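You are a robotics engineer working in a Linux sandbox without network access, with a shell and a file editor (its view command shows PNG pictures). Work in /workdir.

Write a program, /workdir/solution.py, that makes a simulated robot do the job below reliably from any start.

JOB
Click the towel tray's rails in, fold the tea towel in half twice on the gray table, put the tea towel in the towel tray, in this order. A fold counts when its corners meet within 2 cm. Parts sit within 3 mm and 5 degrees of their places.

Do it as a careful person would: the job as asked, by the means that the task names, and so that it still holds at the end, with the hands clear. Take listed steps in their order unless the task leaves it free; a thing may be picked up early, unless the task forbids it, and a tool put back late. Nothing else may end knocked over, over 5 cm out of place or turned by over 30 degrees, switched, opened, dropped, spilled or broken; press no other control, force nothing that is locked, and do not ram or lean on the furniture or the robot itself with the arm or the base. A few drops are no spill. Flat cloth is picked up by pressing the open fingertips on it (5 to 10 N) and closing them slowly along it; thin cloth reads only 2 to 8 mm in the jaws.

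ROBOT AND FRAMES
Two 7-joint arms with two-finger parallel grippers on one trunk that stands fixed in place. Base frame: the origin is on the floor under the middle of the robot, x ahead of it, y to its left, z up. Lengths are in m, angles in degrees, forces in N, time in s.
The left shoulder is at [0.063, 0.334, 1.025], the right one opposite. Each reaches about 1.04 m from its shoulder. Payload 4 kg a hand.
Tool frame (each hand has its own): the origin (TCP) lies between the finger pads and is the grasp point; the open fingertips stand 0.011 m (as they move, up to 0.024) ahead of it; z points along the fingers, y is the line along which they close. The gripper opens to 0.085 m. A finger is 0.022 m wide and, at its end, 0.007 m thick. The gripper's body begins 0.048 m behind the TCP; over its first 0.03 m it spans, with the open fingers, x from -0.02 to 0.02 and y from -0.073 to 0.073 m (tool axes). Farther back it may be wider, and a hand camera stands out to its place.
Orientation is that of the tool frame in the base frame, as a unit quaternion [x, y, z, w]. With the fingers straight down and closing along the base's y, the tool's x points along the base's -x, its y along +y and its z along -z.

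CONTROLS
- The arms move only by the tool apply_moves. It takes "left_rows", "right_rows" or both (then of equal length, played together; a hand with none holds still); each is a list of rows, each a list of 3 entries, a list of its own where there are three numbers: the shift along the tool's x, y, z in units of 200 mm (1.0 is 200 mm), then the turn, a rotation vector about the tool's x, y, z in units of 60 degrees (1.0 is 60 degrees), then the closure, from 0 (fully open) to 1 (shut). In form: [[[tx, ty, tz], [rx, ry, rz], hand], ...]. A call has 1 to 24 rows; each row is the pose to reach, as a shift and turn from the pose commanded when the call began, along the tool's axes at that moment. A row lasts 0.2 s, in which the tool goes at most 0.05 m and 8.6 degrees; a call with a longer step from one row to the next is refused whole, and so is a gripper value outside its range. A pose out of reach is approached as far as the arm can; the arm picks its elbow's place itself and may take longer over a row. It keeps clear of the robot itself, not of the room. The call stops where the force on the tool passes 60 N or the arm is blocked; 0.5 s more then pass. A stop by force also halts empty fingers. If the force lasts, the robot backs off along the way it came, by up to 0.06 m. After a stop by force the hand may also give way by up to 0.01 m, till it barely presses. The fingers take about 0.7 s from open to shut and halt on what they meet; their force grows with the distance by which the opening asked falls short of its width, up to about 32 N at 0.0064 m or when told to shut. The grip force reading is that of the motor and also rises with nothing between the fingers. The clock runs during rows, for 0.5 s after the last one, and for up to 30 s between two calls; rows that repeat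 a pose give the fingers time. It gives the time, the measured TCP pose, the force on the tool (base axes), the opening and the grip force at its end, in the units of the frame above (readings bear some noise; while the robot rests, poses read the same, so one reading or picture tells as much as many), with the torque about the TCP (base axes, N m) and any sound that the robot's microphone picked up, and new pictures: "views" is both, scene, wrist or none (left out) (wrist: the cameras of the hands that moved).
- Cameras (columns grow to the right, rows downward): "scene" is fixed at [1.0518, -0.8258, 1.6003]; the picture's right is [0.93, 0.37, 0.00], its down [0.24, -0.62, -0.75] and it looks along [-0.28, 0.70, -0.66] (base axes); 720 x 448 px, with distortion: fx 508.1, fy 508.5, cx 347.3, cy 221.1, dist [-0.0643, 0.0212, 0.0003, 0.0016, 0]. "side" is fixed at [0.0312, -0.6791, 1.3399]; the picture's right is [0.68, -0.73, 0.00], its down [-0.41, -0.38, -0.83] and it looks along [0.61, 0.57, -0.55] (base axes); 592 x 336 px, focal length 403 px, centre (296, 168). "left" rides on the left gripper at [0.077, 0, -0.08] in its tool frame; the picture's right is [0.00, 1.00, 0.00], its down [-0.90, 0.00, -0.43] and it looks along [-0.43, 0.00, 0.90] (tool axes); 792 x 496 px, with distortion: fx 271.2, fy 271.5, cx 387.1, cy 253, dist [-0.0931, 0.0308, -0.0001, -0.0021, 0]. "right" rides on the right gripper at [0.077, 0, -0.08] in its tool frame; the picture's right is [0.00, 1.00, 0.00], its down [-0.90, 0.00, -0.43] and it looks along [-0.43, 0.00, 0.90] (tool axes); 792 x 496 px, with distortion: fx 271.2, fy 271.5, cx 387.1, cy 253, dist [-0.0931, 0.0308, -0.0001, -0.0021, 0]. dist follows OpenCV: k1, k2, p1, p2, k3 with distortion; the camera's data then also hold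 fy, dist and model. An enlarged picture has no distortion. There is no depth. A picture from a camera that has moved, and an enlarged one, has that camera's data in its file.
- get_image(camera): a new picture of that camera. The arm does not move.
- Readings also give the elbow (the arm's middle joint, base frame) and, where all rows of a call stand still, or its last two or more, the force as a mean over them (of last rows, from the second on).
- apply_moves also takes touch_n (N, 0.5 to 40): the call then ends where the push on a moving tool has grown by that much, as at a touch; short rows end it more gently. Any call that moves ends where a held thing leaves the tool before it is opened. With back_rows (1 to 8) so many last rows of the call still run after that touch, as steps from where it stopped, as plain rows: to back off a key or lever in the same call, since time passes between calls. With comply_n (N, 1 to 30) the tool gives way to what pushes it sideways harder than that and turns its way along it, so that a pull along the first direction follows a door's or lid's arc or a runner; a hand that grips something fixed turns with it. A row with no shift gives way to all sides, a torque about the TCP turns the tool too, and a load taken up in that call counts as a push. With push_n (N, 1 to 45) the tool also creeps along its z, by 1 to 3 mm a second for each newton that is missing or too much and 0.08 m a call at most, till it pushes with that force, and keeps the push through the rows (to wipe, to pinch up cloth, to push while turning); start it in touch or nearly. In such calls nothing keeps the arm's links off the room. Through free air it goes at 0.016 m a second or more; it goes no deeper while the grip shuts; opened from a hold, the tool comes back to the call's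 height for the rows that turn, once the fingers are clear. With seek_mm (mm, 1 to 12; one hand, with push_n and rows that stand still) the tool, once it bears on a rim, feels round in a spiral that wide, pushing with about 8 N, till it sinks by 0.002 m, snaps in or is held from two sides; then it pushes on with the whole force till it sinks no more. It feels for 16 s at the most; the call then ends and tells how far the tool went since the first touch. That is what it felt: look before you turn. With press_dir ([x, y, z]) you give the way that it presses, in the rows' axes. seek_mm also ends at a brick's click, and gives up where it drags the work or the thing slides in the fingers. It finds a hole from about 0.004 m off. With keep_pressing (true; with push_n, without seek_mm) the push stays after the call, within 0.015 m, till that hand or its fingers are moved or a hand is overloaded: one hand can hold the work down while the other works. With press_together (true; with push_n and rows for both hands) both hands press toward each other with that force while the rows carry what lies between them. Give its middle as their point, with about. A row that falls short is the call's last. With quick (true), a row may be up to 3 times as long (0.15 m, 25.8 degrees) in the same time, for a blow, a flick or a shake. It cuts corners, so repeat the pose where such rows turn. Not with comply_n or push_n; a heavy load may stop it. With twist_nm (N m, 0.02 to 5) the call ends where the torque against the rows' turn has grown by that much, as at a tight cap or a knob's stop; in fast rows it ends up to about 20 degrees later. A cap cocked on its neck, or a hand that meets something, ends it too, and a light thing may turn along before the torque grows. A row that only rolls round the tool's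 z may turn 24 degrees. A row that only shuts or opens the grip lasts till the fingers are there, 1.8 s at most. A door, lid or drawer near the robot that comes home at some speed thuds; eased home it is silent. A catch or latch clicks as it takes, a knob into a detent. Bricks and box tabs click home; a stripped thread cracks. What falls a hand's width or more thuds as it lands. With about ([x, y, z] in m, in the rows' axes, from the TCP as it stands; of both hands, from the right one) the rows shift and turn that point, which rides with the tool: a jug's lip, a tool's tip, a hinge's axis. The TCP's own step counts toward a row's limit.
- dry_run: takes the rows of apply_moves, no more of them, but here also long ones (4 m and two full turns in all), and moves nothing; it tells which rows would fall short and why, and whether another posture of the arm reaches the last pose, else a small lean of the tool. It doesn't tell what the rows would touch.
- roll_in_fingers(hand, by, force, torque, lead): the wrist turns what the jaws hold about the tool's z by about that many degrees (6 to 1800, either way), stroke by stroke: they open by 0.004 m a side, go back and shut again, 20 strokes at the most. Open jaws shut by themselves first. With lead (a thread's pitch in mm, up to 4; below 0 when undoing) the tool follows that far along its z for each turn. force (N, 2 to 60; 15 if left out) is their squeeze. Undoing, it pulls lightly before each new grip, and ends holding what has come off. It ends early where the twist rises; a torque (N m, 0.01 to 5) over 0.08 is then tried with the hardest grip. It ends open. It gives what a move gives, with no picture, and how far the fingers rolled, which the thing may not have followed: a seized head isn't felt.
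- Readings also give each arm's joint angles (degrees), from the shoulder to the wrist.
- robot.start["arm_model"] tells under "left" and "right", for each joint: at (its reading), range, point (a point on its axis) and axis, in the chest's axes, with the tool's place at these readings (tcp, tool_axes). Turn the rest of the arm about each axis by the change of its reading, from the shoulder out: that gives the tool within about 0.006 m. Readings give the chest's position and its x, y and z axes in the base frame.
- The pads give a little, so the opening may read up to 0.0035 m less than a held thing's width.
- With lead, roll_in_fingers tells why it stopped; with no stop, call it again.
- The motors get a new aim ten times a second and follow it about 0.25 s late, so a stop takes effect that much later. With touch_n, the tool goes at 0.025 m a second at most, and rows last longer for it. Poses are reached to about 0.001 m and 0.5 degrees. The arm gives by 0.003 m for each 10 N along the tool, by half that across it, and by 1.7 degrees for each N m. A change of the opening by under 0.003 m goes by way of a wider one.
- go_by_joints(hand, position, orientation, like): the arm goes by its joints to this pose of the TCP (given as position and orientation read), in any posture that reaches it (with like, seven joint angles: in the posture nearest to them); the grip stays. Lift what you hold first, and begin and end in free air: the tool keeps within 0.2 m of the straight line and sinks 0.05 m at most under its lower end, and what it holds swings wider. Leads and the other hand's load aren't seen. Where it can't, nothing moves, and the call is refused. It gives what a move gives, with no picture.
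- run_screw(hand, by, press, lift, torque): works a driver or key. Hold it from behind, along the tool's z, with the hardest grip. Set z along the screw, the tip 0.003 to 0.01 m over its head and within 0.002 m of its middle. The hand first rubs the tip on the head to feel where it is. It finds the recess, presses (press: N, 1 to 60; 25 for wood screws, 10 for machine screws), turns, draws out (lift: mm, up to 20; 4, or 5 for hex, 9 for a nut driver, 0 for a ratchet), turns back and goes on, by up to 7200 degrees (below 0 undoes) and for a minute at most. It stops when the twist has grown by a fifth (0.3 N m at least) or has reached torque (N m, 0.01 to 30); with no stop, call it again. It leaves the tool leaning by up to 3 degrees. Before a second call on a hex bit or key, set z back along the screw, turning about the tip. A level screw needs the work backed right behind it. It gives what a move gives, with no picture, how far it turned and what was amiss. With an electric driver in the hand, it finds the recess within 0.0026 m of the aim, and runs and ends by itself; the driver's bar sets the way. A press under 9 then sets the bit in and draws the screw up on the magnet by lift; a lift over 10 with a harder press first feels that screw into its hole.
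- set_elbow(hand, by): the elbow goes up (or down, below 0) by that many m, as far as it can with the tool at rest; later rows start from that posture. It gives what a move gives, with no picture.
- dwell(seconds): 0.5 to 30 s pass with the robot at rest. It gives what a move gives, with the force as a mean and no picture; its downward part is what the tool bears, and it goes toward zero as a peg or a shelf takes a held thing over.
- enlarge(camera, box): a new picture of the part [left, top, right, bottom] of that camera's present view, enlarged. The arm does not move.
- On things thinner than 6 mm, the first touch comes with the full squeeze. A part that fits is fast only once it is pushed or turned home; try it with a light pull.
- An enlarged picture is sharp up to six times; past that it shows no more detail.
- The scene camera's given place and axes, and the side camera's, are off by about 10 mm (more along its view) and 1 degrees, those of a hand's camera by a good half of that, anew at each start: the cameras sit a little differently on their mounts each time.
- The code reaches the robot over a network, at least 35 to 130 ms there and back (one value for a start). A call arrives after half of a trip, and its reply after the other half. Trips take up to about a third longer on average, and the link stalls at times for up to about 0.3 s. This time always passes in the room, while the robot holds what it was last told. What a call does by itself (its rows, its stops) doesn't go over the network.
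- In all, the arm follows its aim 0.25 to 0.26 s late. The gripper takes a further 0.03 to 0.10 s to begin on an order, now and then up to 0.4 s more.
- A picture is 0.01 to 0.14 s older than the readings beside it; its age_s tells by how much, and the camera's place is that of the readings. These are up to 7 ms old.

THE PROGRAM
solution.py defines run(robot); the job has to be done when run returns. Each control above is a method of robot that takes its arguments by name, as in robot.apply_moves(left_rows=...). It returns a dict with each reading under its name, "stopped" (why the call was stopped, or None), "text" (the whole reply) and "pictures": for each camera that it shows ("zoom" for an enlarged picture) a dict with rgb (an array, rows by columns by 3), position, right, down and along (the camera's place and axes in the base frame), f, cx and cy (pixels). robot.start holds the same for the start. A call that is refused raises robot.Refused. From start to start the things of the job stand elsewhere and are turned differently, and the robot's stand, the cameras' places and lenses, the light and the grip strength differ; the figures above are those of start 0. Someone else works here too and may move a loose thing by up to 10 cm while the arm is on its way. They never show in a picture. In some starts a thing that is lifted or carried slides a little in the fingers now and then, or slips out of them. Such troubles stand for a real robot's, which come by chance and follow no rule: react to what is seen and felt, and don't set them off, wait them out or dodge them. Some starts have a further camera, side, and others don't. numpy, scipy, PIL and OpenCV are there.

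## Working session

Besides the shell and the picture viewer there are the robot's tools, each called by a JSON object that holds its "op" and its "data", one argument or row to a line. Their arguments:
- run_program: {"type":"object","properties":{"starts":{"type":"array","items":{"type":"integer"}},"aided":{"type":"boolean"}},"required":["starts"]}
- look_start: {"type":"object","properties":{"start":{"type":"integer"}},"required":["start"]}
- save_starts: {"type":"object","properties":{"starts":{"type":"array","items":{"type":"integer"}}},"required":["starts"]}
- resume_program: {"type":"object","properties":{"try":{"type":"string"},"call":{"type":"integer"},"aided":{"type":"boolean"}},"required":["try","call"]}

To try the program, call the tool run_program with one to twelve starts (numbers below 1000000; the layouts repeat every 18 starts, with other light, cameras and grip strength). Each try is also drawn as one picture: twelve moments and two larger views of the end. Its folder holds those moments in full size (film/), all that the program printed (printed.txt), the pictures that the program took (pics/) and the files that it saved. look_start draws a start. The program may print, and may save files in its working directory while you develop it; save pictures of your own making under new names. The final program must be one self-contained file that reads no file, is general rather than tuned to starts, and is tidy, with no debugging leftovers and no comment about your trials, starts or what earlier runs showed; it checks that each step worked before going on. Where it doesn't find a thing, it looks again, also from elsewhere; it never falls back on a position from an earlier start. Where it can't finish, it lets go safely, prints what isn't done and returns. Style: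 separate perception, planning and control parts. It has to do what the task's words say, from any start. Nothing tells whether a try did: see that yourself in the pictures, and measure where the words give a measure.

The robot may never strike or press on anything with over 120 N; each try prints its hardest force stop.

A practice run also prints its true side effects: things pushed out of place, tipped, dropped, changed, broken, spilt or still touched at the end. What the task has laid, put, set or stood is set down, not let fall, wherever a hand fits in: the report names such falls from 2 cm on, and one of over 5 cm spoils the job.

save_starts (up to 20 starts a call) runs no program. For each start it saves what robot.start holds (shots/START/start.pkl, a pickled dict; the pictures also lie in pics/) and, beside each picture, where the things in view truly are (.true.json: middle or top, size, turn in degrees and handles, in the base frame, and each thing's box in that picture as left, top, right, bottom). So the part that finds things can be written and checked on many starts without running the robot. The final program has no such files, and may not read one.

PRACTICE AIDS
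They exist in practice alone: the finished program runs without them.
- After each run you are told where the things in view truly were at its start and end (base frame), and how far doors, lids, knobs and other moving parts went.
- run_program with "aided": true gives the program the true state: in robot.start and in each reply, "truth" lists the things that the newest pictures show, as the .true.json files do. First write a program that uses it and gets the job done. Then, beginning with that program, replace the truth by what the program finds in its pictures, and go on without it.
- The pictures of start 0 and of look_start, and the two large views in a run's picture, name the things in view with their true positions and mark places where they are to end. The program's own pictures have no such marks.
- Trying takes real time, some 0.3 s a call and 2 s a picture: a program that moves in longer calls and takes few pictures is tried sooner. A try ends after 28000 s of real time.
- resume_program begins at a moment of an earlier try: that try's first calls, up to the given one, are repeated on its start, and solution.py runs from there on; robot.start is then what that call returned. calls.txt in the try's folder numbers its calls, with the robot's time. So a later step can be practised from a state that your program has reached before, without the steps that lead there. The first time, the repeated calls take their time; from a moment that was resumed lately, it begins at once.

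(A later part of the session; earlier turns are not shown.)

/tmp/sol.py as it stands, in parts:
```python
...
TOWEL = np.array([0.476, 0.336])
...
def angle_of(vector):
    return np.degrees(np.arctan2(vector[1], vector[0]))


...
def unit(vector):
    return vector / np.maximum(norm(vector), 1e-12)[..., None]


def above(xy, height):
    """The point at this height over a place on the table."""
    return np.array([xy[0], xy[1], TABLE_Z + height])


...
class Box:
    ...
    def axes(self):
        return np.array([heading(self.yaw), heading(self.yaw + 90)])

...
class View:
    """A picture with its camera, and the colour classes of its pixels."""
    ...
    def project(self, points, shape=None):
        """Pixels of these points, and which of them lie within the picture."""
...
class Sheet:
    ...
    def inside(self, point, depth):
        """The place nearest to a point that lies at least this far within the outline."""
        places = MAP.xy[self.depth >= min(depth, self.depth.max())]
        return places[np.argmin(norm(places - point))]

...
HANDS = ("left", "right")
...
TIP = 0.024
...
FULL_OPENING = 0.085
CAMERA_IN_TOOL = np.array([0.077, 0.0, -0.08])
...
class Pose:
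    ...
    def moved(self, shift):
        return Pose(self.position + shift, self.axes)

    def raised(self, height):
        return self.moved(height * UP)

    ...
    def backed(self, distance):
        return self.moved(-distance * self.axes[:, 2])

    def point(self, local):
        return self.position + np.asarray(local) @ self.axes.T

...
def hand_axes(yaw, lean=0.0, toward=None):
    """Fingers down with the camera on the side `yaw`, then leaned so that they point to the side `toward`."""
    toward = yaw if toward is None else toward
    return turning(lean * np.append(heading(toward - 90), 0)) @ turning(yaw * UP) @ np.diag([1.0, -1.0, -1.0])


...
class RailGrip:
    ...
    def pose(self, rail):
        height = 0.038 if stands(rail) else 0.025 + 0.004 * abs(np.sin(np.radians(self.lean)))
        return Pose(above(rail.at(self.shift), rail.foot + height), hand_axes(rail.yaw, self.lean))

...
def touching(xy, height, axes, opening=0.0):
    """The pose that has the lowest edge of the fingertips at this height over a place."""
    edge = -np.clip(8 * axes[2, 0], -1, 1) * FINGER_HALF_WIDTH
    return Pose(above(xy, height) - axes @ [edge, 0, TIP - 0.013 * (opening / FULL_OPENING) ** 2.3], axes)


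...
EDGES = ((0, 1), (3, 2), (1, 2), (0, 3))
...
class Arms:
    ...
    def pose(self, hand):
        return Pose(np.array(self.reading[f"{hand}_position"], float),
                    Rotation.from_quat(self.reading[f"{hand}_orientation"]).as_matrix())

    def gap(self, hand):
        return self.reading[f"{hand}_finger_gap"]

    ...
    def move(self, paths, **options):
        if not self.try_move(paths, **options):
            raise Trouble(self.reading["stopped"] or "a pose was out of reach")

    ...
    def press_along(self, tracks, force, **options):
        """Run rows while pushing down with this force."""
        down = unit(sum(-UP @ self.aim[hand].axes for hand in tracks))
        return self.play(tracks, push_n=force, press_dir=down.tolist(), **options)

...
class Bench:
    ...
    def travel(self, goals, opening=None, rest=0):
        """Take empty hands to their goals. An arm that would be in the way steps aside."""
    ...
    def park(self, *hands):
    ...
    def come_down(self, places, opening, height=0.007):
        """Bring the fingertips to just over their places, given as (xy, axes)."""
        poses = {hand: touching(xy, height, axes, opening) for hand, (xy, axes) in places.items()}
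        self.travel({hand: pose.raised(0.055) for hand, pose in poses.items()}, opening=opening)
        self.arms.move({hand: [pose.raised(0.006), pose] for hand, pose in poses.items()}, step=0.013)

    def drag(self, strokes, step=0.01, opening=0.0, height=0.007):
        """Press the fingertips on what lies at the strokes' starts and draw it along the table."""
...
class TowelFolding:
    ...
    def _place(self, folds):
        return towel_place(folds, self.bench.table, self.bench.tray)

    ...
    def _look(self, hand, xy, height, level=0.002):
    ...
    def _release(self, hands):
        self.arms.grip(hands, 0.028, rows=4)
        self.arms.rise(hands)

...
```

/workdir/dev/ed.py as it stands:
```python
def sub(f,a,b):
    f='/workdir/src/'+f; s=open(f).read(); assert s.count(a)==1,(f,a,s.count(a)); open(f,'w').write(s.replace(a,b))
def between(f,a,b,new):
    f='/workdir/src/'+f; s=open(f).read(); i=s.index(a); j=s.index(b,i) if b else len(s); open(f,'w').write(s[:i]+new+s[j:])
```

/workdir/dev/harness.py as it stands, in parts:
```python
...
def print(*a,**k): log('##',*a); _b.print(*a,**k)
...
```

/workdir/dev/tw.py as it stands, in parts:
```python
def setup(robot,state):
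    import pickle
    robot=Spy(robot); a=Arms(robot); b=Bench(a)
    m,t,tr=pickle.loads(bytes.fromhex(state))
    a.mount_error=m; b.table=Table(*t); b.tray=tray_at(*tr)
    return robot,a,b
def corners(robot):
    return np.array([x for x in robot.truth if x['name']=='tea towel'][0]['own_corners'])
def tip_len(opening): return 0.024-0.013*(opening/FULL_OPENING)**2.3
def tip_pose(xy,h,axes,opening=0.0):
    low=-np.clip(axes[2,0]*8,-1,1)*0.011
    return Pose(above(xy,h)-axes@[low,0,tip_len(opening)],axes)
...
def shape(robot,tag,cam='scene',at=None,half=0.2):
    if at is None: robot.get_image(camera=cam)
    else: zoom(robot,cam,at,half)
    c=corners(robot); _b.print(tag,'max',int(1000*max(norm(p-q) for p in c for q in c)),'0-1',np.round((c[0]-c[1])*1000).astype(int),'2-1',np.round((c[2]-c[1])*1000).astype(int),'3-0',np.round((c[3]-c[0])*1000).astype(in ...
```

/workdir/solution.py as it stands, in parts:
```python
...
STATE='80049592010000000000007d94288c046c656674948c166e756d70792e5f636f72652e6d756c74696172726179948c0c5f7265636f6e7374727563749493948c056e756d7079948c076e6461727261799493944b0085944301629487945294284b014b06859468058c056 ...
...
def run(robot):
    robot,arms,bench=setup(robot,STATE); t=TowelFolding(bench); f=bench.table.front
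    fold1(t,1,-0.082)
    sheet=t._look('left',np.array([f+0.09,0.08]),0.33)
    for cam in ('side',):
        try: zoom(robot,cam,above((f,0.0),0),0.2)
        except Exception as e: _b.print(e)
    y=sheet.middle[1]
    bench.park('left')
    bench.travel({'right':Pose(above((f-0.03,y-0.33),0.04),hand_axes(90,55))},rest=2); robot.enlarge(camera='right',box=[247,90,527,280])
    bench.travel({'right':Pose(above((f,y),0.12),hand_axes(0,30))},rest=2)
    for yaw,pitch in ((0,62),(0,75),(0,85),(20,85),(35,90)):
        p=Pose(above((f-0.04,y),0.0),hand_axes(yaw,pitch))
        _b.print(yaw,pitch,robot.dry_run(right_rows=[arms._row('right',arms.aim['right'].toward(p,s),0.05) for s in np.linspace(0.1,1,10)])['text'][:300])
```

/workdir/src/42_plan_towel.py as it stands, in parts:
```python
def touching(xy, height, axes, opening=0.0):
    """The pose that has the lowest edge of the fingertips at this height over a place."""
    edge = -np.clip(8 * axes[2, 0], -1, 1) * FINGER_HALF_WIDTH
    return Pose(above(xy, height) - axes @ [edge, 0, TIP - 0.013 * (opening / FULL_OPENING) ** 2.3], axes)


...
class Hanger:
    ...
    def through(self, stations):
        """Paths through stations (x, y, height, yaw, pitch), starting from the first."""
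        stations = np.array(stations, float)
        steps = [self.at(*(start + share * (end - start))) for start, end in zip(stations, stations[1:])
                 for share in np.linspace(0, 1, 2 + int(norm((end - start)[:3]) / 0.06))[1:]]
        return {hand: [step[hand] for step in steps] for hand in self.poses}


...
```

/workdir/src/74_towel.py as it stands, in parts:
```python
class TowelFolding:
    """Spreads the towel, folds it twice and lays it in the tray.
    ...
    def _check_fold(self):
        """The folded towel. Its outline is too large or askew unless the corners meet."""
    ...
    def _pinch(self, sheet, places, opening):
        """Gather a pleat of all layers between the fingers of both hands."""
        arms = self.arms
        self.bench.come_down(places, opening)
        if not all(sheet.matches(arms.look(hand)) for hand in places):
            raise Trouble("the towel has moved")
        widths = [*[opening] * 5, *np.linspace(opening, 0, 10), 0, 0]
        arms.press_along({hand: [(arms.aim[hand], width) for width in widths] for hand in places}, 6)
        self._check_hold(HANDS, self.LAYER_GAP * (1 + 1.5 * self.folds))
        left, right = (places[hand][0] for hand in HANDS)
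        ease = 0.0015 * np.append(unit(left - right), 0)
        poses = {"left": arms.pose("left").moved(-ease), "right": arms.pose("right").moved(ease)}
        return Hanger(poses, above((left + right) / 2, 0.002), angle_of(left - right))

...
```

{"op": "resume_program", "data": {
  "try": "038_start7",
  "call": 311,
  "aided": true
}}

```text
start 7: the program ran to its end; ended at 671 s after 26 calls; force stops 0; side effects: none; picture: runs/043_start7/film.png
truly, at the start (base frame, m): long rail middle [0.692, 0.395, 0.757], turned -78.0 degrees; long rail middle [0.662, 0.258, 0.757], turned -89.0 degrees; short rail middle [0.65, 0.322, 0.757], turned -174.0 degrees; short rail middle [0.76, -0.23, 0.757], turned 174.0 degrees; tea towel middle [0.745, 0.052, 0.76], its own corners [[0.643, 0.146, 0.741], [0.667, -0.015, 0.741], [0.865, -0.029, 0.741], [0.807, 0.194, 0.741]], 25% lying open; gray table top [0.845, -0.075, 0.74], turned -90.0 degrees; towel tray top [0.71, -0.45, 0.749], turned -90.0 degrees; door lever middle [0.339, 0.522, 1.021], turned to -0.0 degrees (shut 0.0, open 40.0); towel tray middle [0.71, -0.45, 0.747], turned -90.0 degrees
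truly, at the end (base frame, m): long rail middle [0.709, -0.323, 0.766], turned -90.0 degrees; long rail middle [0.709, -0.573, 0.766], turned -90.0 degrees; short rail middle [0.859, -0.447, 0.766], turned -90.0 degrees; short rail middle [0.559, -0.448, 0.766], turned 90.0 degrees; tea towel middle [0.544, 0.082, 0.737], its own corners [[0.482, 0.319, 0.711], [0.481, -0.15, 0.712], [0.482, -0.154, 0.711], [0.484, 0.31, 0.709]], 44% lying open; gray table top [0.845, -0.075, 0.74], turned -90.0 degrees; towel tray top [0.709, -0.448, 0.749], turned -90.0 degrees; door lever middle [0.339, 0.522, 1.021], turned to -0.0 degrees (shut 0.0, open 40.0)
truly, parts that move: door lever turns from 0 (shut) to 40 (open) degrees: -0 at the start, -0 to -0 on the way, -0 at the end; door turns from 0 (shut) to 100 (open) degrees: -0 at the start, -0 to -0 on the way, -0 at the end
0 62 every row is in reach
0 75 right hand would fall short: row 9 (row 9: the arm would meet the robot's body; short by 0.01 m and 3.0 degrees; another posture of the arm reaches the last pose)
0 85 right hand would fall short: row 5, 10 (row 5: the arm would meet the robot's body; short by 0.006 m and 3.0 degrees; no clear posture reaches the last pose from here; it does with the tool turned by [-1.0, 11.0, -11.0] degrees about the base axes)
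20 85 right hand would fall short: row 10 (row 10: the arm would meet the robot's body; short by 0.005 m and 2.0 degrees; no clear posture reaches the last pose from here; it does with the tool turned by [1.0, 1.0, 15.0] degrees about the base axes)
35 90 right hand would fall short: row 10 (row 10: the arm would meet the robot's body; short by 0.012 m and 7.0 degrees; another posture of the arm reaches the last pose)
```

```bash
cd /workdir && ls runs/043_start7/*.pkl | tail -4; ./show 043_start7 3 600 13 15 19 20 18
```

```text
runs/043_start7/p006_right.pkl
runs/043_start7/p015_left.pkl
runs/043_start7/p017_side.pkl
runs/043_start7/p020_right.pkl
```

View /workdir/v/m.png

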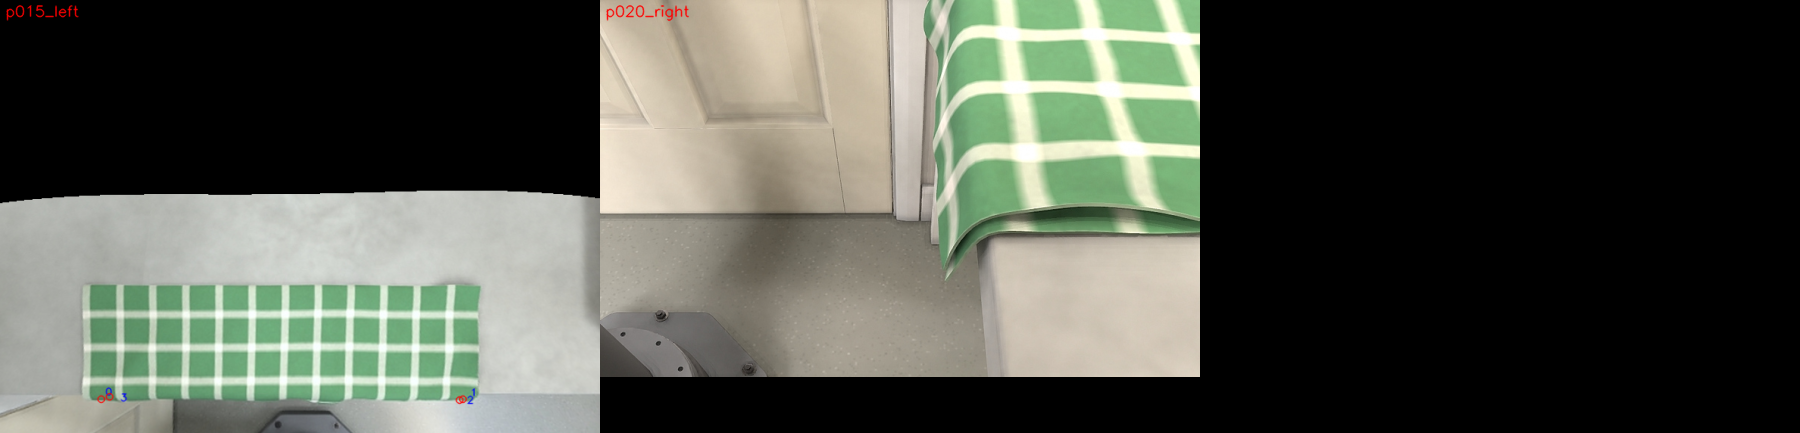

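```bash
cd /workdir && cat > dev/t_pin.py <<'E'
def trial(robot,t,inset,op,n,dy=0,rows=10,lean=0,pre=0):
    arms,bench=t.arms,t.bench
    sheet=t._look('left',t._place(1)+[0.02,0],0.33)
    near, far = (sheet.inside(sheet.corners[list(pair)].mean(axis=0), 0.002) for pair in EDGES[:2])
    p=near+[inset,dy]
    if pre:
        m=(near+far)/2+[-0.03,dy]
        bench.drag({'left':(m+[0,0.09],m+[0,0.09-pre],hand_axes(-90,25)),'right':(m-[0,0.09],m-[0,0.09-pre],hand_axes(90,25))},step=0.005,opening=0.06)
        bench.park('right')
    bench.come_down({'left':(p,hand_axes(0,lean))},op)
    eye=Pose(above((0.462,p[1]-0.01),0.0),hand_axes(8,62))
    bench.travel({'right':eye},opening=FULL_OPENING,rest=2)
    def snap():
        v=View(dict(position=eye.point(CAMERA_IN_TOOL),right=eye.axes@[0,1,0],down=eye.axes@[-.9,0,-.43],along=eye.axes@[-.43,0,.9],f=271,cx=390,cy=250,rgb=np.full((496,792,3),128)))
        u=v.project(above(p-[inset,0],0.025))[0]
        robot.enlarge(camera='right',box=[int(u[0]-110),int(max(0,u[1]-80)),int(u[0]+110),int(u[1]+70)])
    w=[*[op]*5,*np.linspace(op,0,rows),0,0]; k=5+rows//2
    arms.press_along({'left':[(arms.aim['left'],x) for x in w[:k]]},n); snap()
    arms.press_along({'left':[(arms.aim['left'],x) for x in w[k:]]},n); snap(); g=[arms.gap('left')]
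    base=arms.pose('left')
    for h in (0.02,0.06):
        arms.move({'left':[base.raised(h)]},step=0.01); snap(); g.append(arms.gap('left'))
    _b.print(inset,op,n,dy,pre,g)
    arms.move({'left':[base.raised(0.005)]},step=0.015); t._release(['left'])
    bench.park('right')
    sheet=t._look('left',t._place(1)+[0.02,0],0.33); c=sheet.corners; P=t._place(1)
    bench.drag({'left':(c[[0,3]].mean(0)-[0,0.03],P+[0,0.212],hand_axes(-90,5)),'right':(c[[1,2]].mean(0)+[0,0.03],P-[0,0.212],hand_axes(90,5))},opening=0.08)
E
(cat dev/t_pin.py; echo "def run(robot):
    robot,arms,bench=setup(robot,STATE); t=TowelFolding(bench)
    trial(robot,t,0.011,0.06,6)
    trial(robot,t,0.011,0.06,6,dy=0.012)
    trial(robot,t,0.025,0.06,10)
    trial(robot,t,0.015,0.085,6)
    trial(robot,t,0.015,0.07,6,pre=0.015)
") | ./mkt 038_start7
```

```text
(no output)
```

{"op": "resume_program", "data": {
  "try": "038_start7",
  "call": 323,
  "aided": true
}}

```text
start 7: the program crashed; ended at 804 s after 75 calls; force stops 0; side effects: none; picture: runs/044_start7/film.png
truly, at the start (base frame, m): long rail middle [0.692, 0.395, 0.757], turned -78.0 degrees; long rail middle [0.662, 0.258, 0.757], turned -89.0 degrees; short rail middle [0.65, 0.322, 0.757], turned -174.0 degrees; short rail middle [0.76, -0.23, 0.757], turned 174.0 degrees; tea towel middle [0.745, 0.052, 0.76], its own corners [[0.643, 0.146, 0.741], [0.667, -0.015, 0.741], [0.865, -0.029, 0.741], [0.807, 0.194, 0.741]], 25% lying open; gray table top [0.845, -0.075, 0.74], turned -90.0 degrees; towel tray top [0.71, -0.45, 0.749], turned -90.0 degrees; door lever middle [0.339, 0.522, 1.021], turned to -0.0 degrees (shut 0.0, open 40.0); towel tray middle [0.71, -0.45, 0.747], turned -90.0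 degrees
truly, at the end (base frame, m): long rail middle [0.709, -0.323, 0.766], turned -90.0 degrees; long rail middle [0.709, -0.573, 0.766], turned -90.0 degrees; short rail middle [0.859, -0.447, 0.766], turned -90.0 degrees; short rail middle [0.559, -0.448, 0.766], turned 90.0 degrees; tea towel middle [0.621, 0.08, 0.742], its own corners [[0.54, 0.32, 0.743], [0.542, -0.155, 0.741], [0.546, -0.161, 0.741], [0.544, 0.313, 0.741]], 52% lying open; gray table top [0.845, -0.075, 0.74], turned -90.0 degrees; towel tray top [0.709, -0.448, 0.749], turned -90.0 degrees; towel tray middle [0.709, -0.448, 0.747], turned -90.0 degrees; towel tray leaflet middle [1.03, 0.039, 0.873], turned -83.0 degrees; door lever middle [0.339, 0.522, 1.021], turned to -0.0 degrees (shut 0.0, open 40.0)
truly, parts that move: door lever turns from 0 (shut) to 40 (open) degrees: -0 at the start, -0 to -0 on the way, -0 at the end
0.011 0.06 6 0 0 [0.0, 0.0, 0.0]
0.011 0.06 6 0.012 0 [0.0002, 0.0002, 0.0002]
0.025 0.06 10 0 0 [0.0, 0.0, 0.0]
Traceback (most recent call last):
  File "solution.py", line 1953, in run
    trial(robot,t,0.025,0.06,10)
    ~~~~~^^^^^^^^^^^^^^^^^^^^^^^
  File "solution.py", line 1948, in trial
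    bench.drag({'left':(c[[0,3]].mean(0)-[0,0.03],P+[0,0.212],hand_axes(-90,5)),'right':(c[[1,2]].mean(0)+[0,0.03],P-[0,0.212],hand_axes(90,5))},opening=0.08)
    ~~~~~~~~~~^^^^^^^^^^^^^^^^^^^^^^^^^^^^^^^^^^^^^^^^^^^^^^^^^^^^^^^^^^^^^^^^^^^^^^^^^^^^^^^^^^^^^^^^^^^^^^^^^^^^^^^^^^^^^^^^^^^^^^^^^^^^^^^^^^^^^^^^^^^^^^^^
  File "solution.py", line 1208, in drag
    arms.rise(strokes)
    ~~~~~~~~~^^^^^^^^^
  File "solution.py", line 1135, in rise
    self.move({hand: [drawn_in(hand, self.aim[hand].raised(height))] for hand in hands}, step=0.02)
    ~~~~~~~~~^^^^^^^^^^^^^^^^^^^^^^^^^^^^^^^^^^^^^^^^^^^^^^^^^^^^^^^^^^^^^^^^^^^^^^^^^^^^^^^^^^^^^^
  File "solution.py", line 1108, in move
    raise Trouble(self.reading["stopped"] or "a pose was out of reach")
<run_path>.Trouble: stopped in row 3 (right hand): the held thing left the tool; the commanded pose is now the measured one
```

```bash
cd /workdir && ./lg 044_start7 . 170 | sed 's/\[.hardest[^]]*\]//' | sed -n '1,24p;70,90p'; ./show 044_start7 4 450 $(grep enlarge runs/044_start7/log.txt | cut -d' ' -f1)
```

```text
1 t=656/2  L [0.5729,0.0803,0.984] F[0.8,-0.2,0.7] g0.0853 | R [0.5802,-0.4195,1.0407] F[1.0,1.3,0.0] g0.0852 
2 get_image left towel [[0.548,0.322,0.743],[0.547,-0.154,0.741],[0.552,-0.16,0.741],[0.551,0.314,0.741]] open 0.5 top 0.753 
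sheet 0 [[0.544,0.324],[0.543,-0.161],[0.715,-0.156],[0.718,0.318]] [0.485 0.475 0.172 0.174 0.51  0.51 ] rag 0.009
3 t=659/4  L [0.5552,0.0808,0.8207] F[-0.4,-0.4,0.6] g0.06 
4 t=660/6  L [0.5545,0.0821,0.7647] F[-0.3,-0.1,0.2] g0.06 
5 t=663/8  L [0.5795,0.3295,1.0407] F[-0.3,0.3,0.3] g0.06 
6 t=670/11  R [0.462,0.0706,0.7385] F[0.6,-0.8,0.4] g0.0852 
7 t=672/13 {'push_n': 6} L [0.5793,0.3291,1.0191] F[0.2,-0.2,0.0] g0.0334 
8 enlarge right 
9 t=675/15 {'push_n': 6} L [0.5795,0.3291,1.0077] F[0.1,0.1,1.4] g0.0 
10 enlarge right 
11 t=676/17  L [0.5788,0.3294,1.0286] F[-0.3,-0.8,-0.9] g0.0 
12 enlarge right 
13 t=678/18  L [0.5793,0.329,1.0681] F[-1.5,0.1,0.0] g0.0 
14 enlarge right 
15 t=679/20  L [0.5796,0.329,1.012] F[-0.9,-0.8,0.9] g0.0 
16 t=681/21  L [0.5796,0.329,1.0124] F[0.7,0.2,-0.5] g0.028 
17 t=682/22  L [0.5794,0.3293,1.0634] F[1.0,0.2,-0.4] g0.028 
18 t=687/24  R [0.5794,-0.42,1.0411] F[0.3,0.2,0.2] g0.0852 
19 t=691/26  R [0.5803,-0.4202,1.039] F[-0.3,-0.5,0.7] g0.0852 
20 t=694/29  L [0.5726,0.0793,0.984] F[0.4,-0.1,-0.8] g0.085 | R [0.5802,-0.419,1.0407] F[-0.2,-1.2,-0.5] g0.0852 
21 get_image left 
sheet 0 [[0.544,0.323],[0.543,-0.161],[0.715,-0.156],[0.718,0.318]] [0.484 0.475 0.172 0.174 0.509 0.51 ] rag 0.009
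22 t=699/32  L [0.6309,0.2838,0.8142] F[0.3,0.0,0.0] g0.0803 | R [0.6285,-0.1221,0.816] F[0.4,-0.5,0.7] g0.0804 
65 t=782/105  L [0.5791,0.3307,0.9754] F[-0.1,-0.5,-0.6] g0.0 
66 t=784/106  L [0.5792,0.3307,0.9755] F[-0.1,0.5,-0.8] g0.0281 
67 t=785/107  L [0.5789,0.3299,1.0263] F[-0.1,0.4,0.9] g0.0281 
68 t=789/109  R [0.577,-0.4206,1.038] F[-0.3,-0.7,0.1] g0.0851 
69 t=792/111  R [0.5805,-0.421,1.0401] F[-0.4,0.7,-0.3] g0.0851 
70 t=796/113  L [0.5729,0.0792,0.9844] F[-0.6,-0.1,-0.5] g0.0851 | R [0.5793,-0.4194,1.0398] F[-0.1,-0.1,0.2] g0.0851 
71 get_image left 
sheet 0 [[0.537,0.321],[0.536,-0.163],[0.711,-0.161],[0.712,0.322]] [0.484 0.483 0.175 0.175 0.513 0.515] rag 0.006
72 t=800/116  L [0.624,0.285,0.8151] F[0.3,0.7,-0.3] g0.0803 | R [0.6245,-0.1251,0.8149] F[0.4,0.2,-0.9] g0.0802 
73 t=801/118  L [0.6241,0.285,0.7601] F[1.0,-0.6,0.6] g0.0803 | R [0.6247,-0.1244,0.7608] F[0.1,0.5,-0.7] g0.0802 
74 t=803/122 {'push_n': 5.5} L [0.6251,0.285,0.755] F[-0.5,-0.3,5.8] g0.0812 | R [0.6255,-0.1242,0.7553] F[-1.0,-0.9,5.9] g0.0817 ['hardest press of base,trunk or arm so 
75 t=804/124  L [0.6247,0.2856,0.7749] F[-0.8,0.5,1.7] g0.0805 | R [0.6265,-0.123,0.7758] F[-0.3,0.3,1.8] g0.0802 ['hardest press of base,trunk or arm so far: 60 N','stop
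```

View /workdir/v/m.png

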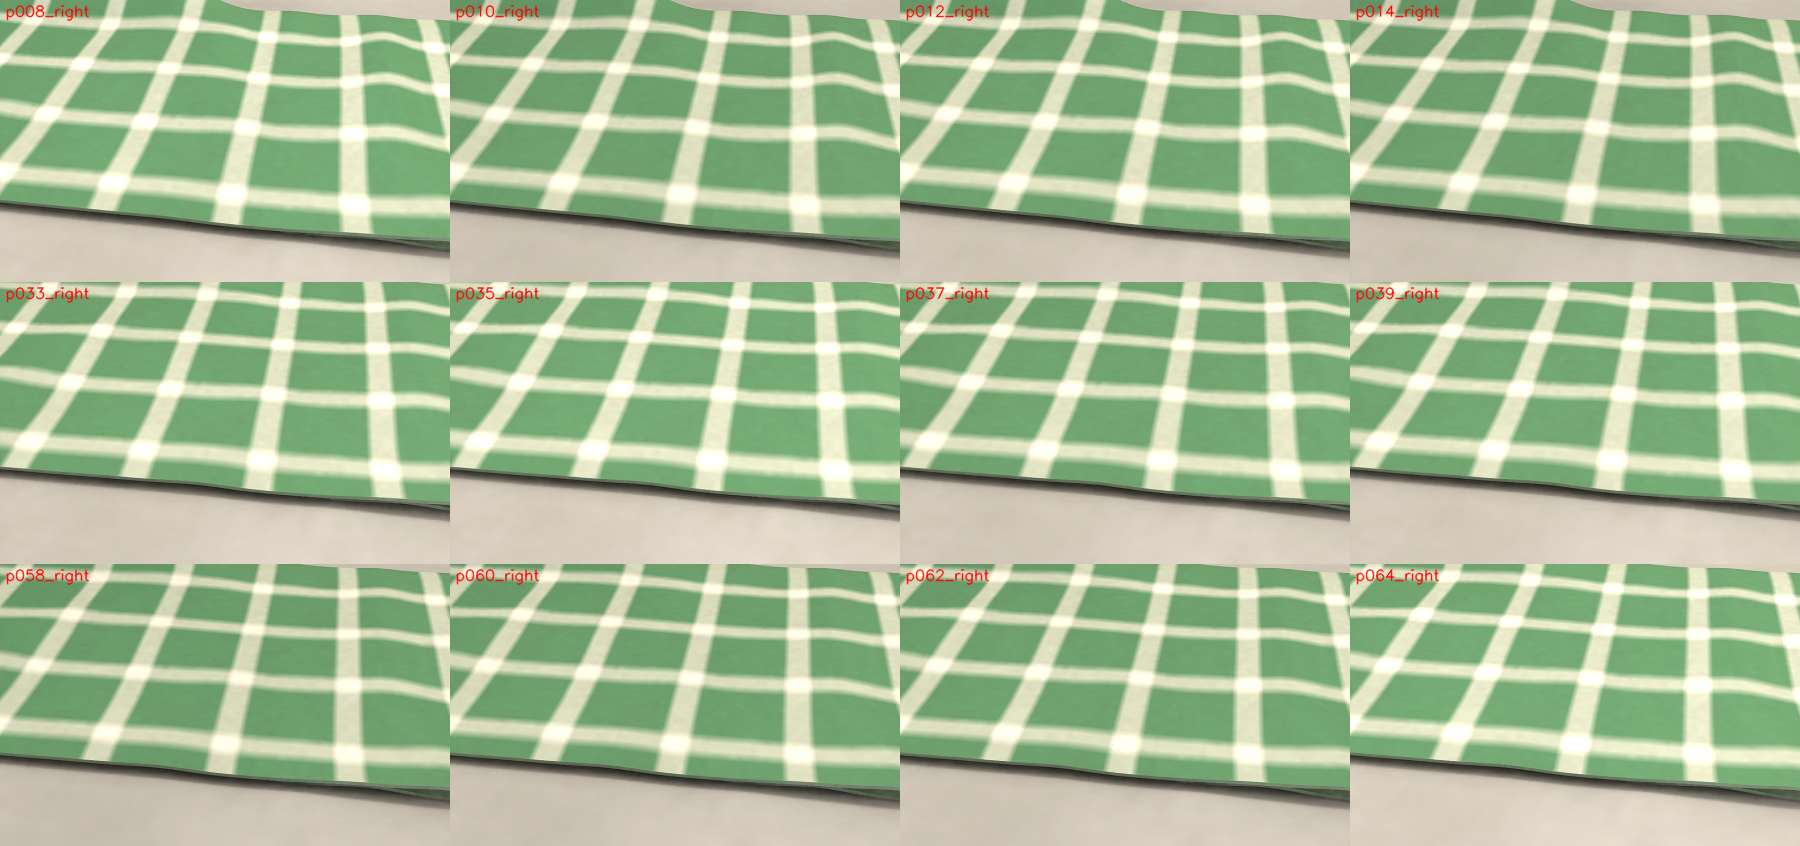

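```bash
cd /workdir && PYTHONPATH=dev python3 - <<'E'
s=open('dev/t_pin.py').read()
s=s.replace("""    bench.come_down({'left':(p,hand_axes(0,lean))},op)
    eye=Pose(above((0.462,p[1]-0.01),0.0),hand_axes(8,62))
    bench.travel({'right':eye},opening=FULL_OPENING,rest=2)
""","""    bench.park('left')
    eye=Pose(above((0.462,p[1]-0.01),-0.02),hand_axes(8,62))
    bench.travel({'right':eye},opening=FULL_OPENING,rest=2)
    q=touching(p,0.007,hand_axes(0,lean),op)
    arms.move({'left':[q.moved([0.03,0.1,0.1]),q.raised(0.04)]},opening=op); arms.move({'left':[q]},step=0.01)
""")
s=s.replace("opening=0.08)","opening=0.0)")
open('dev/t_pin.py','w').write(s)
E
(cat dev/t_pin.py; echo "def run(robot):
    robot,arms,bench=setup(robot,STATE); t=TowelFolding(bench)
    trial(robot,t,0.011,0.06,6)
    trial(robot,t,0.011,0.06,6,dy=0.012)
    trial(robot,t,0.025,0.06,10)
    trial(robot,t,0.015,0.085,6)
    trial(robot,t,0.015,0.07,6,pre=0.015)
") | ./mkt 038_start7
```

```text
(no output)
```

{"op": "resume_program", "data": {
  "try": "038_start7",
  "call": 323,
  "aided": true
}}

```text
start 7: the program ran to its end; ended at 928 s after 130 calls; force stops 0; side effects: none; picture: runs/045_start7/film.png
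truly, at the start (base frame, m): long rail middle [0.692, 0.395, 0.757], turned -78.0 degrees; long rail middle [0.662, 0.258, 0.757], turned -89.0 degrees; short rail middle [0.65, 0.322, 0.757], turned -174.0 degrees; short rail middle [0.76, -0.23, 0.757], turned 174.0 degrees; tea towel middle [0.745, 0.052, 0.76], its own corners [[0.643, 0.146, 0.741], [0.667, -0.015, 0.741], [0.865, -0.029, 0.741], [0.807, 0.194, 0.741]], 25% lying open; gray table top [0.845, -0.075, 0.74], turned -90.0 degrees; towel tray top [0.71, -0.45, 0.749], turned -90.0 degrees; door lever middle [0.339, 0.522, 1.021], turned to -0.0 degrees (shut 0.0, open 40.0); towel tray middle [0.71, -0.45, 0.747], turned -90.0 degrees
truly, at the end (base frame, m): long rail middle [0.709, -0.323, 0.766], turned -90.0 degrees; long rail middle [0.709, -0.573, 0.766], turned -90.0 degrees; short rail middle [0.859, -0.447, 0.766], turned -90.0 degrees; short rail middle [0.559, -0.448, 0.766], turned 90.0 degrees; tea towel middle [0.629, 0.077, 0.742], its own corners [[0.545, 0.315, 0.742], [0.543, -0.151, 0.741], [0.558, -0.167, 0.745], [0.549, 0.303, 0.741]], 51% lying open; gray table top [0.845, -0.075, 0.74], turned -90.0 degrees; towel tray top [0.709, -0.448, 0.749], turned -90.0 degrees; towel tray middle [0.709, -0.448, 0.747], turned -90.0 degrees; door lever middle [0.339, 0.522, 1.021], turned to -0.0 degrees (shut 0.0, open 40.0); towel tray leaflet middle [1.03, 0.039, 0.873], turned -83.0 degrees
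truly, parts that move: door lever turns from 0 (shut) to 40 (open) degrees: -0 at the start, -0 to -0 on the way, -0 at the end
0.011 0.06 6 0 0 [0.004, 0.004, 0.004]
0.011 0.06 6 0.012 0 [0.0109, 0.0103, 0.0103]
0.025 0.06 10 0 0 [0.0113, 0.0113, 0.0113]
0.015 0.085 6 0 0 [0.0043, 0.0043, 0.0043]
0.015 0.07 6 0 0.015 [0.0109, 0.0109, 0.0109]
```

```bash
cd /workdir && ./show 045_start7 4 450 $(grep enlarge runs/045_start7/log.txt | cut -d' ' -f1)
```

```text
(no output)
```

View /workdir/v/m.png

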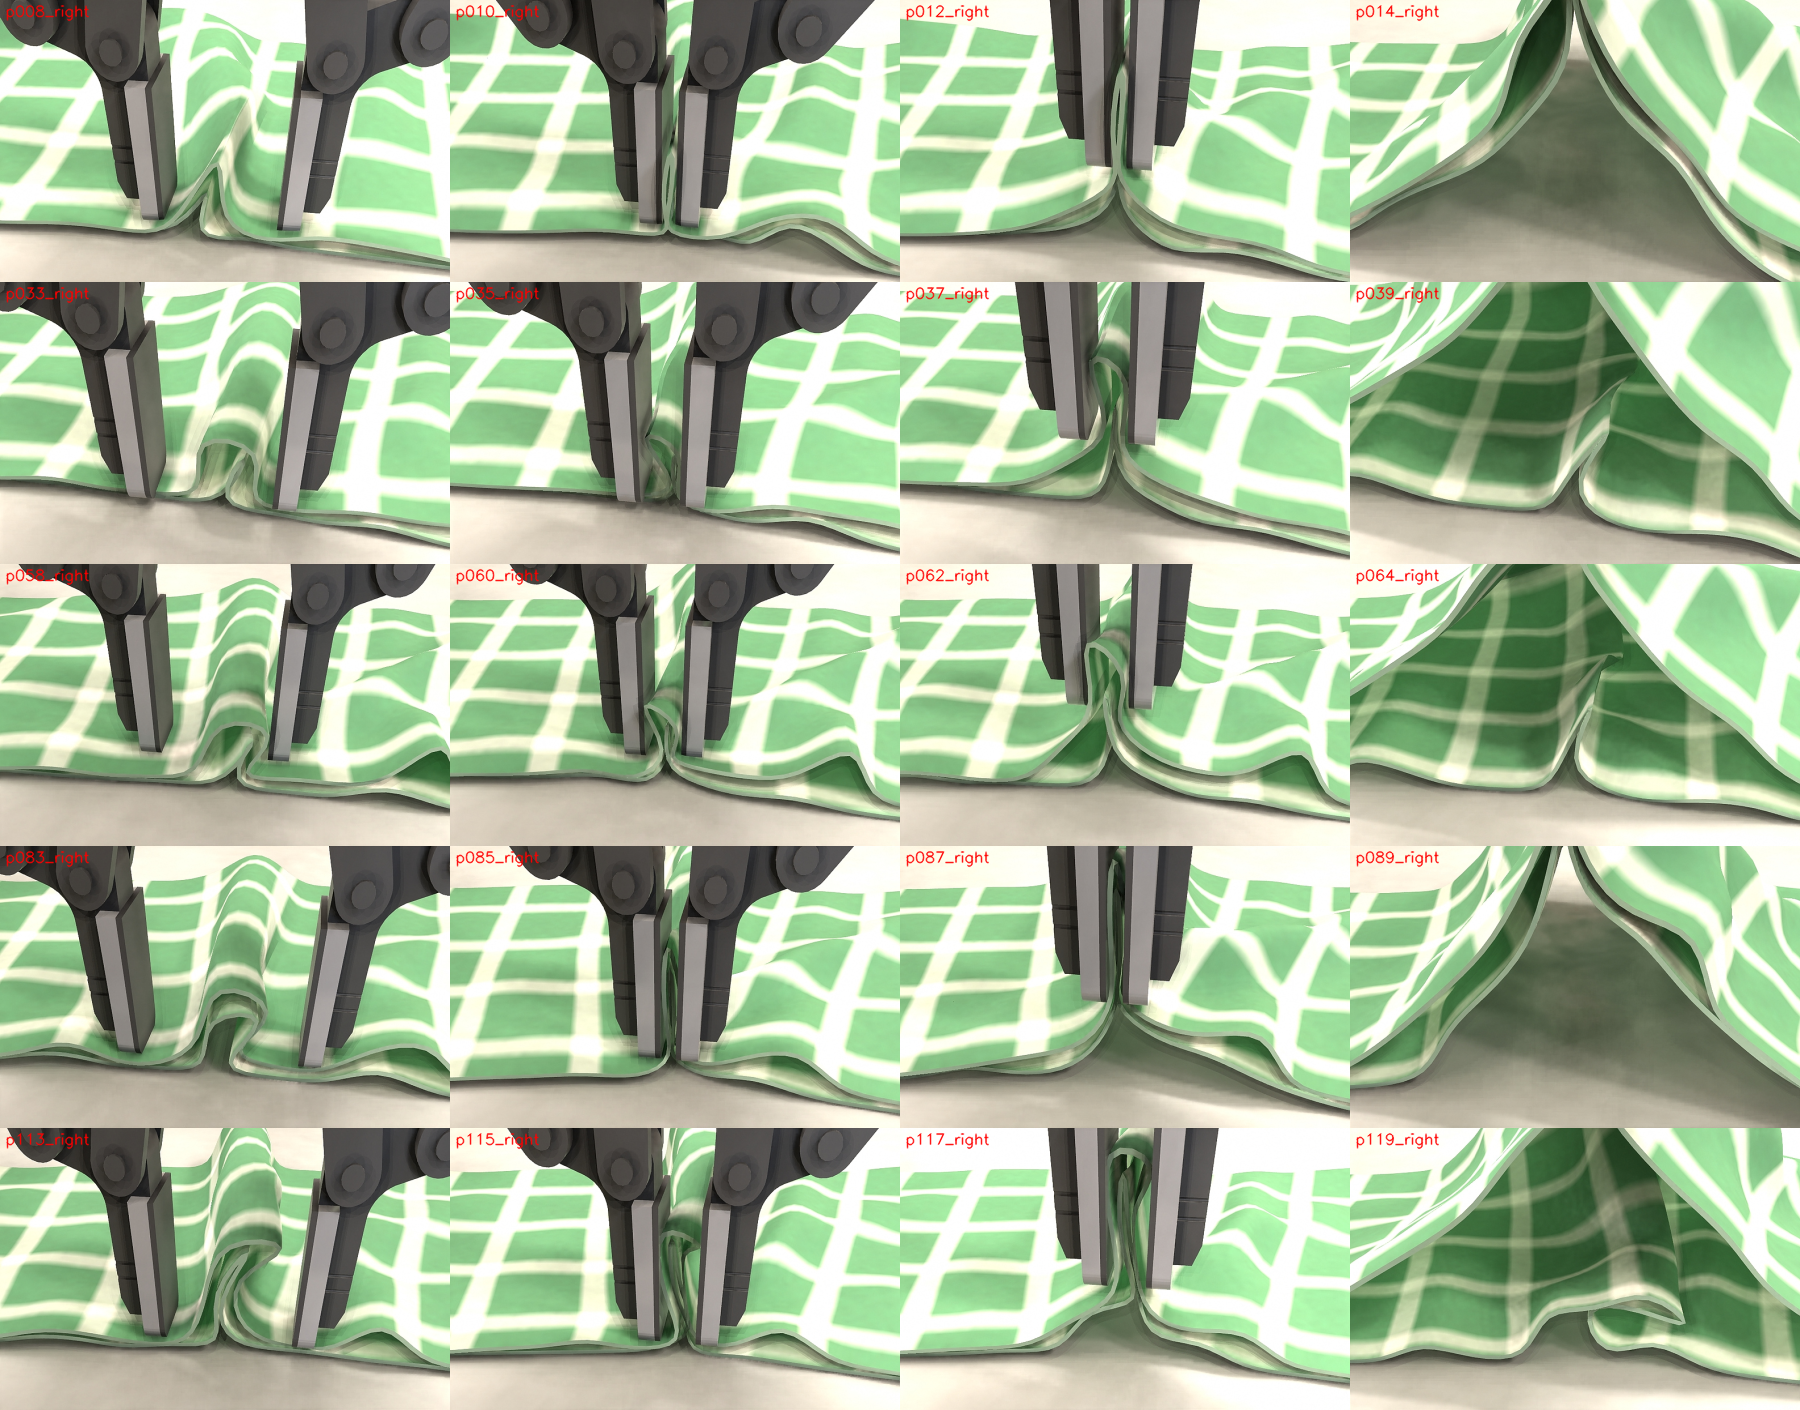

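```bash
cd /workdir && PYTHONPATH=dev python3 - <<'E'
from ed import *
sub('src/42_plan_towel.py','''def touching(xy''','''def tip_length(opening):
    """How far the fingertips stand ahead of the TCP."""
    return TIP - 0.013 * (opening / FULL_OPENING) ** 2.3


def touching(xy''')
sub('src/42_plan_towel.py','[edge, 0, TIP - 0.013 * (opening / FULL_OPENING) ** 2.3]','[edge, 0, tip_length(opening)]')
sub('src/74_towel.py','''        arms.press_along({hand: [(arms.aim[hand], width) for width in widths] for hand in places}, 6)
''','''        arms.press_along({hand: [(arms.aim[hand].backed(tip_length(width) - tip_length(opening)), width)
                                 for width in widths] for hand in places}, 6)
''')
E
cat > dev/t_f2.py <<'E'
def fold2(robot,t,inset=0.014,lean=60,op=0.085,bias=(0,0),far_in=0.014,pitch=0,x0=0.31,look=True):
    arms=t.arms; t.folds=1
    sheet=t._check_fold()
    near, far = (sheet.inside(sheet.corners[list(pair)].mean(axis=0), 0.002) for pair in EDGES[:2])
    near=near+[0,bias[0]]; far=far+[0,bias[1]]
    line = unit(far - near)
    hanger = t._pinch(sheet, {"left": (far - far_in * line, hand_axes(angle_of(line))),"right": (near + inset * line, hand_axes(angle_of(line), lean))}, op)
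    _b.print('pinch gaps',[arms.gap(h) for h in HANDS])
    robot.enlarge(camera='right',box=[267,200,507,400])
    drop=TOWEL[0]/2-op/2+0.015; x,y=t.bench.table.front+x0,0.12; hang=(x, y, drop + 0.015, 90, 0); t.folds=2
    arms.move(hanger.through([(*hanger.middle[:2], 0.002, hanger.yaw, 0),(*hanger.middle[:2], drop + 0.025, hanger.yaw, 0), hang]), step=0.022, rest=3)
    shape(robot,'hang',at=above((x,y),0.13))
    arms.move(hanger.through([hang, (x - 0.075, y, drop - 0.022, 90, 0),(x - drop - 0.05, y, 0.008, 90, pitch)]), step=0.015)
    t._release(HANDS)
    shape(robot,'laid',cam='side',at=above(t._place(2),0.0),half=0.18)
    return t._look("left", t._place(2) + [0.02, 0], 0.33)
def begin(robot):
    robot,arms,bench=setup(robot,STATE); return robot,TowelFolding(bench)
E
(cat dev/t_f2.py; echo "def run(robot): fold2(*begin(robot),bias=(-0.006,-0.006))") | ./mkt 038_start7
```

```text
Traceback (most recent call last):
  File "<stdin>", line 2, in <module>
  File "/workdir/dev/ed.py", line 2, in sub
    f='/workdir/src/'+f; s=open(f).read(); assert s.count(a)==1,(f,a,s.count(a)); open(f,'w').write(s.replace(a,b))
                           ~~~~^^^
FileNotFoundError: [Errno 2] No such file or directory: '/workdir/src/src/42_plan_towel.py'
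```

{"op": "resume_program", "data": {
  "try": "038_start7",
  "call": 323,
  "aided": true
}}

```text
start 7: the program ran to its end; ended at 699 s after 20 calls; force stops 0; side effects: none; picture: runs/046_start7/film.png
truly, at the start (base frame, m): long rail middle [0.692, 0.395, 0.757], turned -78.0 degrees; long rail middle [0.662, 0.258, 0.757], turned -89.0 degrees; short rail middle [0.65, 0.322, 0.757], turned -174.0 degrees; short rail middle [0.76, -0.23, 0.757], turned 174.0 degrees; tea towel middle [0.745, 0.052, 0.76], its own corners [[0.643, 0.146, 0.741], [0.667, -0.015, 0.741], [0.865, -0.029, 0.741], [0.807, 0.194, 0.741]], 25% lying open; gray table top [0.845, -0.075, 0.74], turned -90.0 degrees; towel tray top [0.71, -0.45, 0.749], turned -90.0 degrees; door lever middle [0.339, 0.522, 1.021], turned to -0.0 degrees (shut 0.0, open 40.0); towel tray middle [0.71, -0.45, 0.747], turned -90.0 degrees
truly, at the end (base frame, m): long rail middle [0.709, -0.323, 0.766], turned -90.0 degrees; long rail middle [0.709, -0.573, 0.766], turned -90.0 degrees; short rail middle [0.859, -0.447, 0.766], turned -90.0 degrees; short rail middle [0.559, -0.448, 0.766], turned 90.0 degrees; tea towel middle [0.625, 0.124, 0.747], its own corners [[0.737, 0.059, 0.741], [0.733, 0.038, 0.743], [0.738, 0.04, 0.743], [0.744, 0.06, 0.743]], 24% lying open; gray table top [0.845, -0.075, 0.74], turned -90.0 degrees; towel tray top [0.709, -0.448, 0.749], turned -90.0 degrees; towel tray middle [0.709, -0.448, 0.747], turned -90.0 degrees; towel tray leaflet middle [1.03, 0.039, 0.873], turned -83.0 degrees
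truly, parts that move: door lever turns from 0 (shut) to 40 (open) degrees: -0 at the start, -0 to -0 on the way, -0 at the end
pinch gaps [0.0063, 0.0066]
hang max 35 0-1 [-13  21 -26] 2-1 [ 3  4 -8] 3-0 [ 8 -4  3] gaps [0.0052, 0.005]
laid max 24 0-1 [ 4 21 -2] 2-1 [5 2 0] 3-0 [7 1 2] gaps [0.0285, 0.0275]
```

```bash
cd /workdir && cat > last <<'E'
#!/bin/bash
# last COLS WIDTH N : montage of the last N pictures of the newest run
r=$(ls /workdir/runs | tail -1); /workdir/show $r $1 $2 $(ls /workdir/runs/$r/p*.pkl | tail -$3 | sed 's/.*\/p0*//; s/_.*//')
E
chmod +x last; ./last 4 480 4; ./lg 046_start7 "t=" 150 | sed 's/\[.hardest.*//'
```

```text
1 t=656/2  L [0.5729,0.0803,0.984] F[0.8,-0.2,0.7] g0.0853 | R [0.5802,-0.4195,1.0405] F[1.0,1.3,0.0] g0.0852 
3 t=661/5  L [0.6936,0.0758,0.8126] F[-0.5,-0.3,0.1] g0.0853 | R [0.5532,0.0751,0.8169] F[0.3,0.8,0.2] g0.0852 
4 t=662/7  L [0.6934,0.0758,0.7571] F[-0.7,-0.1,-0.2] g0.0853 | R [0.5538,0.0746,0.7617] F[0.2,0.2,-0.5] g0.0852 
7 t=673/45 {'push_n': 6} L [0.6958,0.0738,0.7663] F[-0.3,-1.0,7.4] g0.0063 | R [0.5567,0.0761,0.763] F[1.7,1.1,7.4] g0.0066 
9 t=681/74  L [0.7922,0.1826,0.9855] F[0.0,0.0,-0.5] g0.0052 | R [0.7649,0.05,0.9819] F[0.2,1.5,-0.3] g0.005 
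10 t=683/80  L [0.8001,0.1904,0.984] F[0.4,-0.7,-0.5] g0.0052 | R [0.799,0.0522,0.9803] F[0.8,0.3,-1.3] g0.005 
13 t=688/103  L [0.5655,0.1896,0.7869] F[-0.4,0.1,-0.2] g0.0052 | R [0.5619,0.052,0.7832] F[0.0,-0.4,0.1] g0.0057 
14 t=690/106  L [0.5471,0.1896,0.7717] F[-0.2,0.1,5.6] g0.0052 | R [0.5449,0.0531,0.7708] F[1.0,-0.3,6.3] g0.006 
15 t=693/116  L [0.5473,0.1893,0.7728] F[-0.4,-0.8,0.5] g0.0285 | R [0.5452,0.0531,0.7735] F[-0.5,0.7,-0.7] g0.0275 
16 t=694/120  L [0.547,0.1906,0.8188] F[0.6,0.3,-0.2] g0.0285 | R [0.5431,0.052,0.8158] F[0.1,0.3,0.4] g0.0275 
19 t=699/124  L [0.6167,0.1215,0.9814] F[0.6,0.8,0.3] g0.0852 | R [0.58,-0.4192,1.0375] F[-0.3,-0.4,0.2] g0.0851 
```

View /workdir/v/m.png

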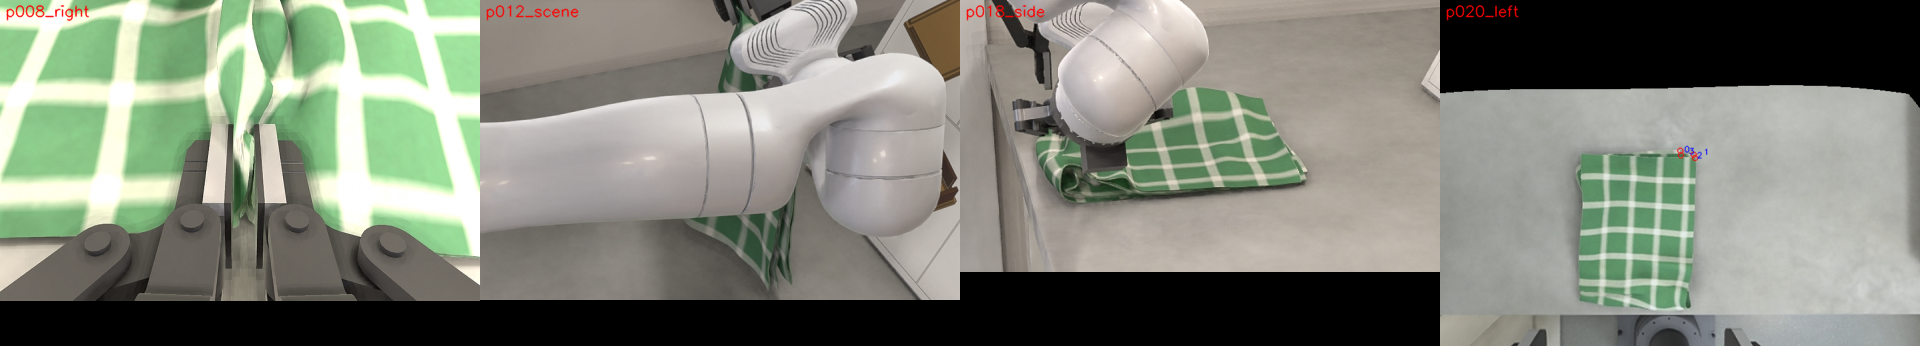

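```bash
cd /workdir && PYTHONPATH=dev python3 - <<'E'
from ed import *
sub('42_plan_towel.py','''def touching(xy''','''def tip_length(opening):
    """How far the fingertips stand ahead of the TCP."""
    return TIP - 0.013 * (opening / FULL_OPENING) ** 2.3


def touching(xy''')
sub('42_plan_towel.py','[edge, 0, TIP - 0.013 * (opening / FULL_OPENING) ** 2.3]','[edge, 0, tip_length(opening)]')
sub('74_towel.py','''        arms.press_along({hand: [(arms.aim[hand], width) for width in widths] for hand in places}, 6)
''','''        arms.press_along({hand: [(arms.aim[hand].backed(tip_length(width) - tip_length(opening)), width)
                                 for width in widths] for hand in places}, 6)
''')
E
sed -i "s/shape(robot,'hang',at=/shape(robot,'hang',cam='side',at=/" dev/t_f2.py
(cat dev/t_f2.py; echo "def run(robot): fold2(*begin(robot),bias=(-0.006,-0.006))") | ./mkt 038_start7
```

```text
(no output)
```

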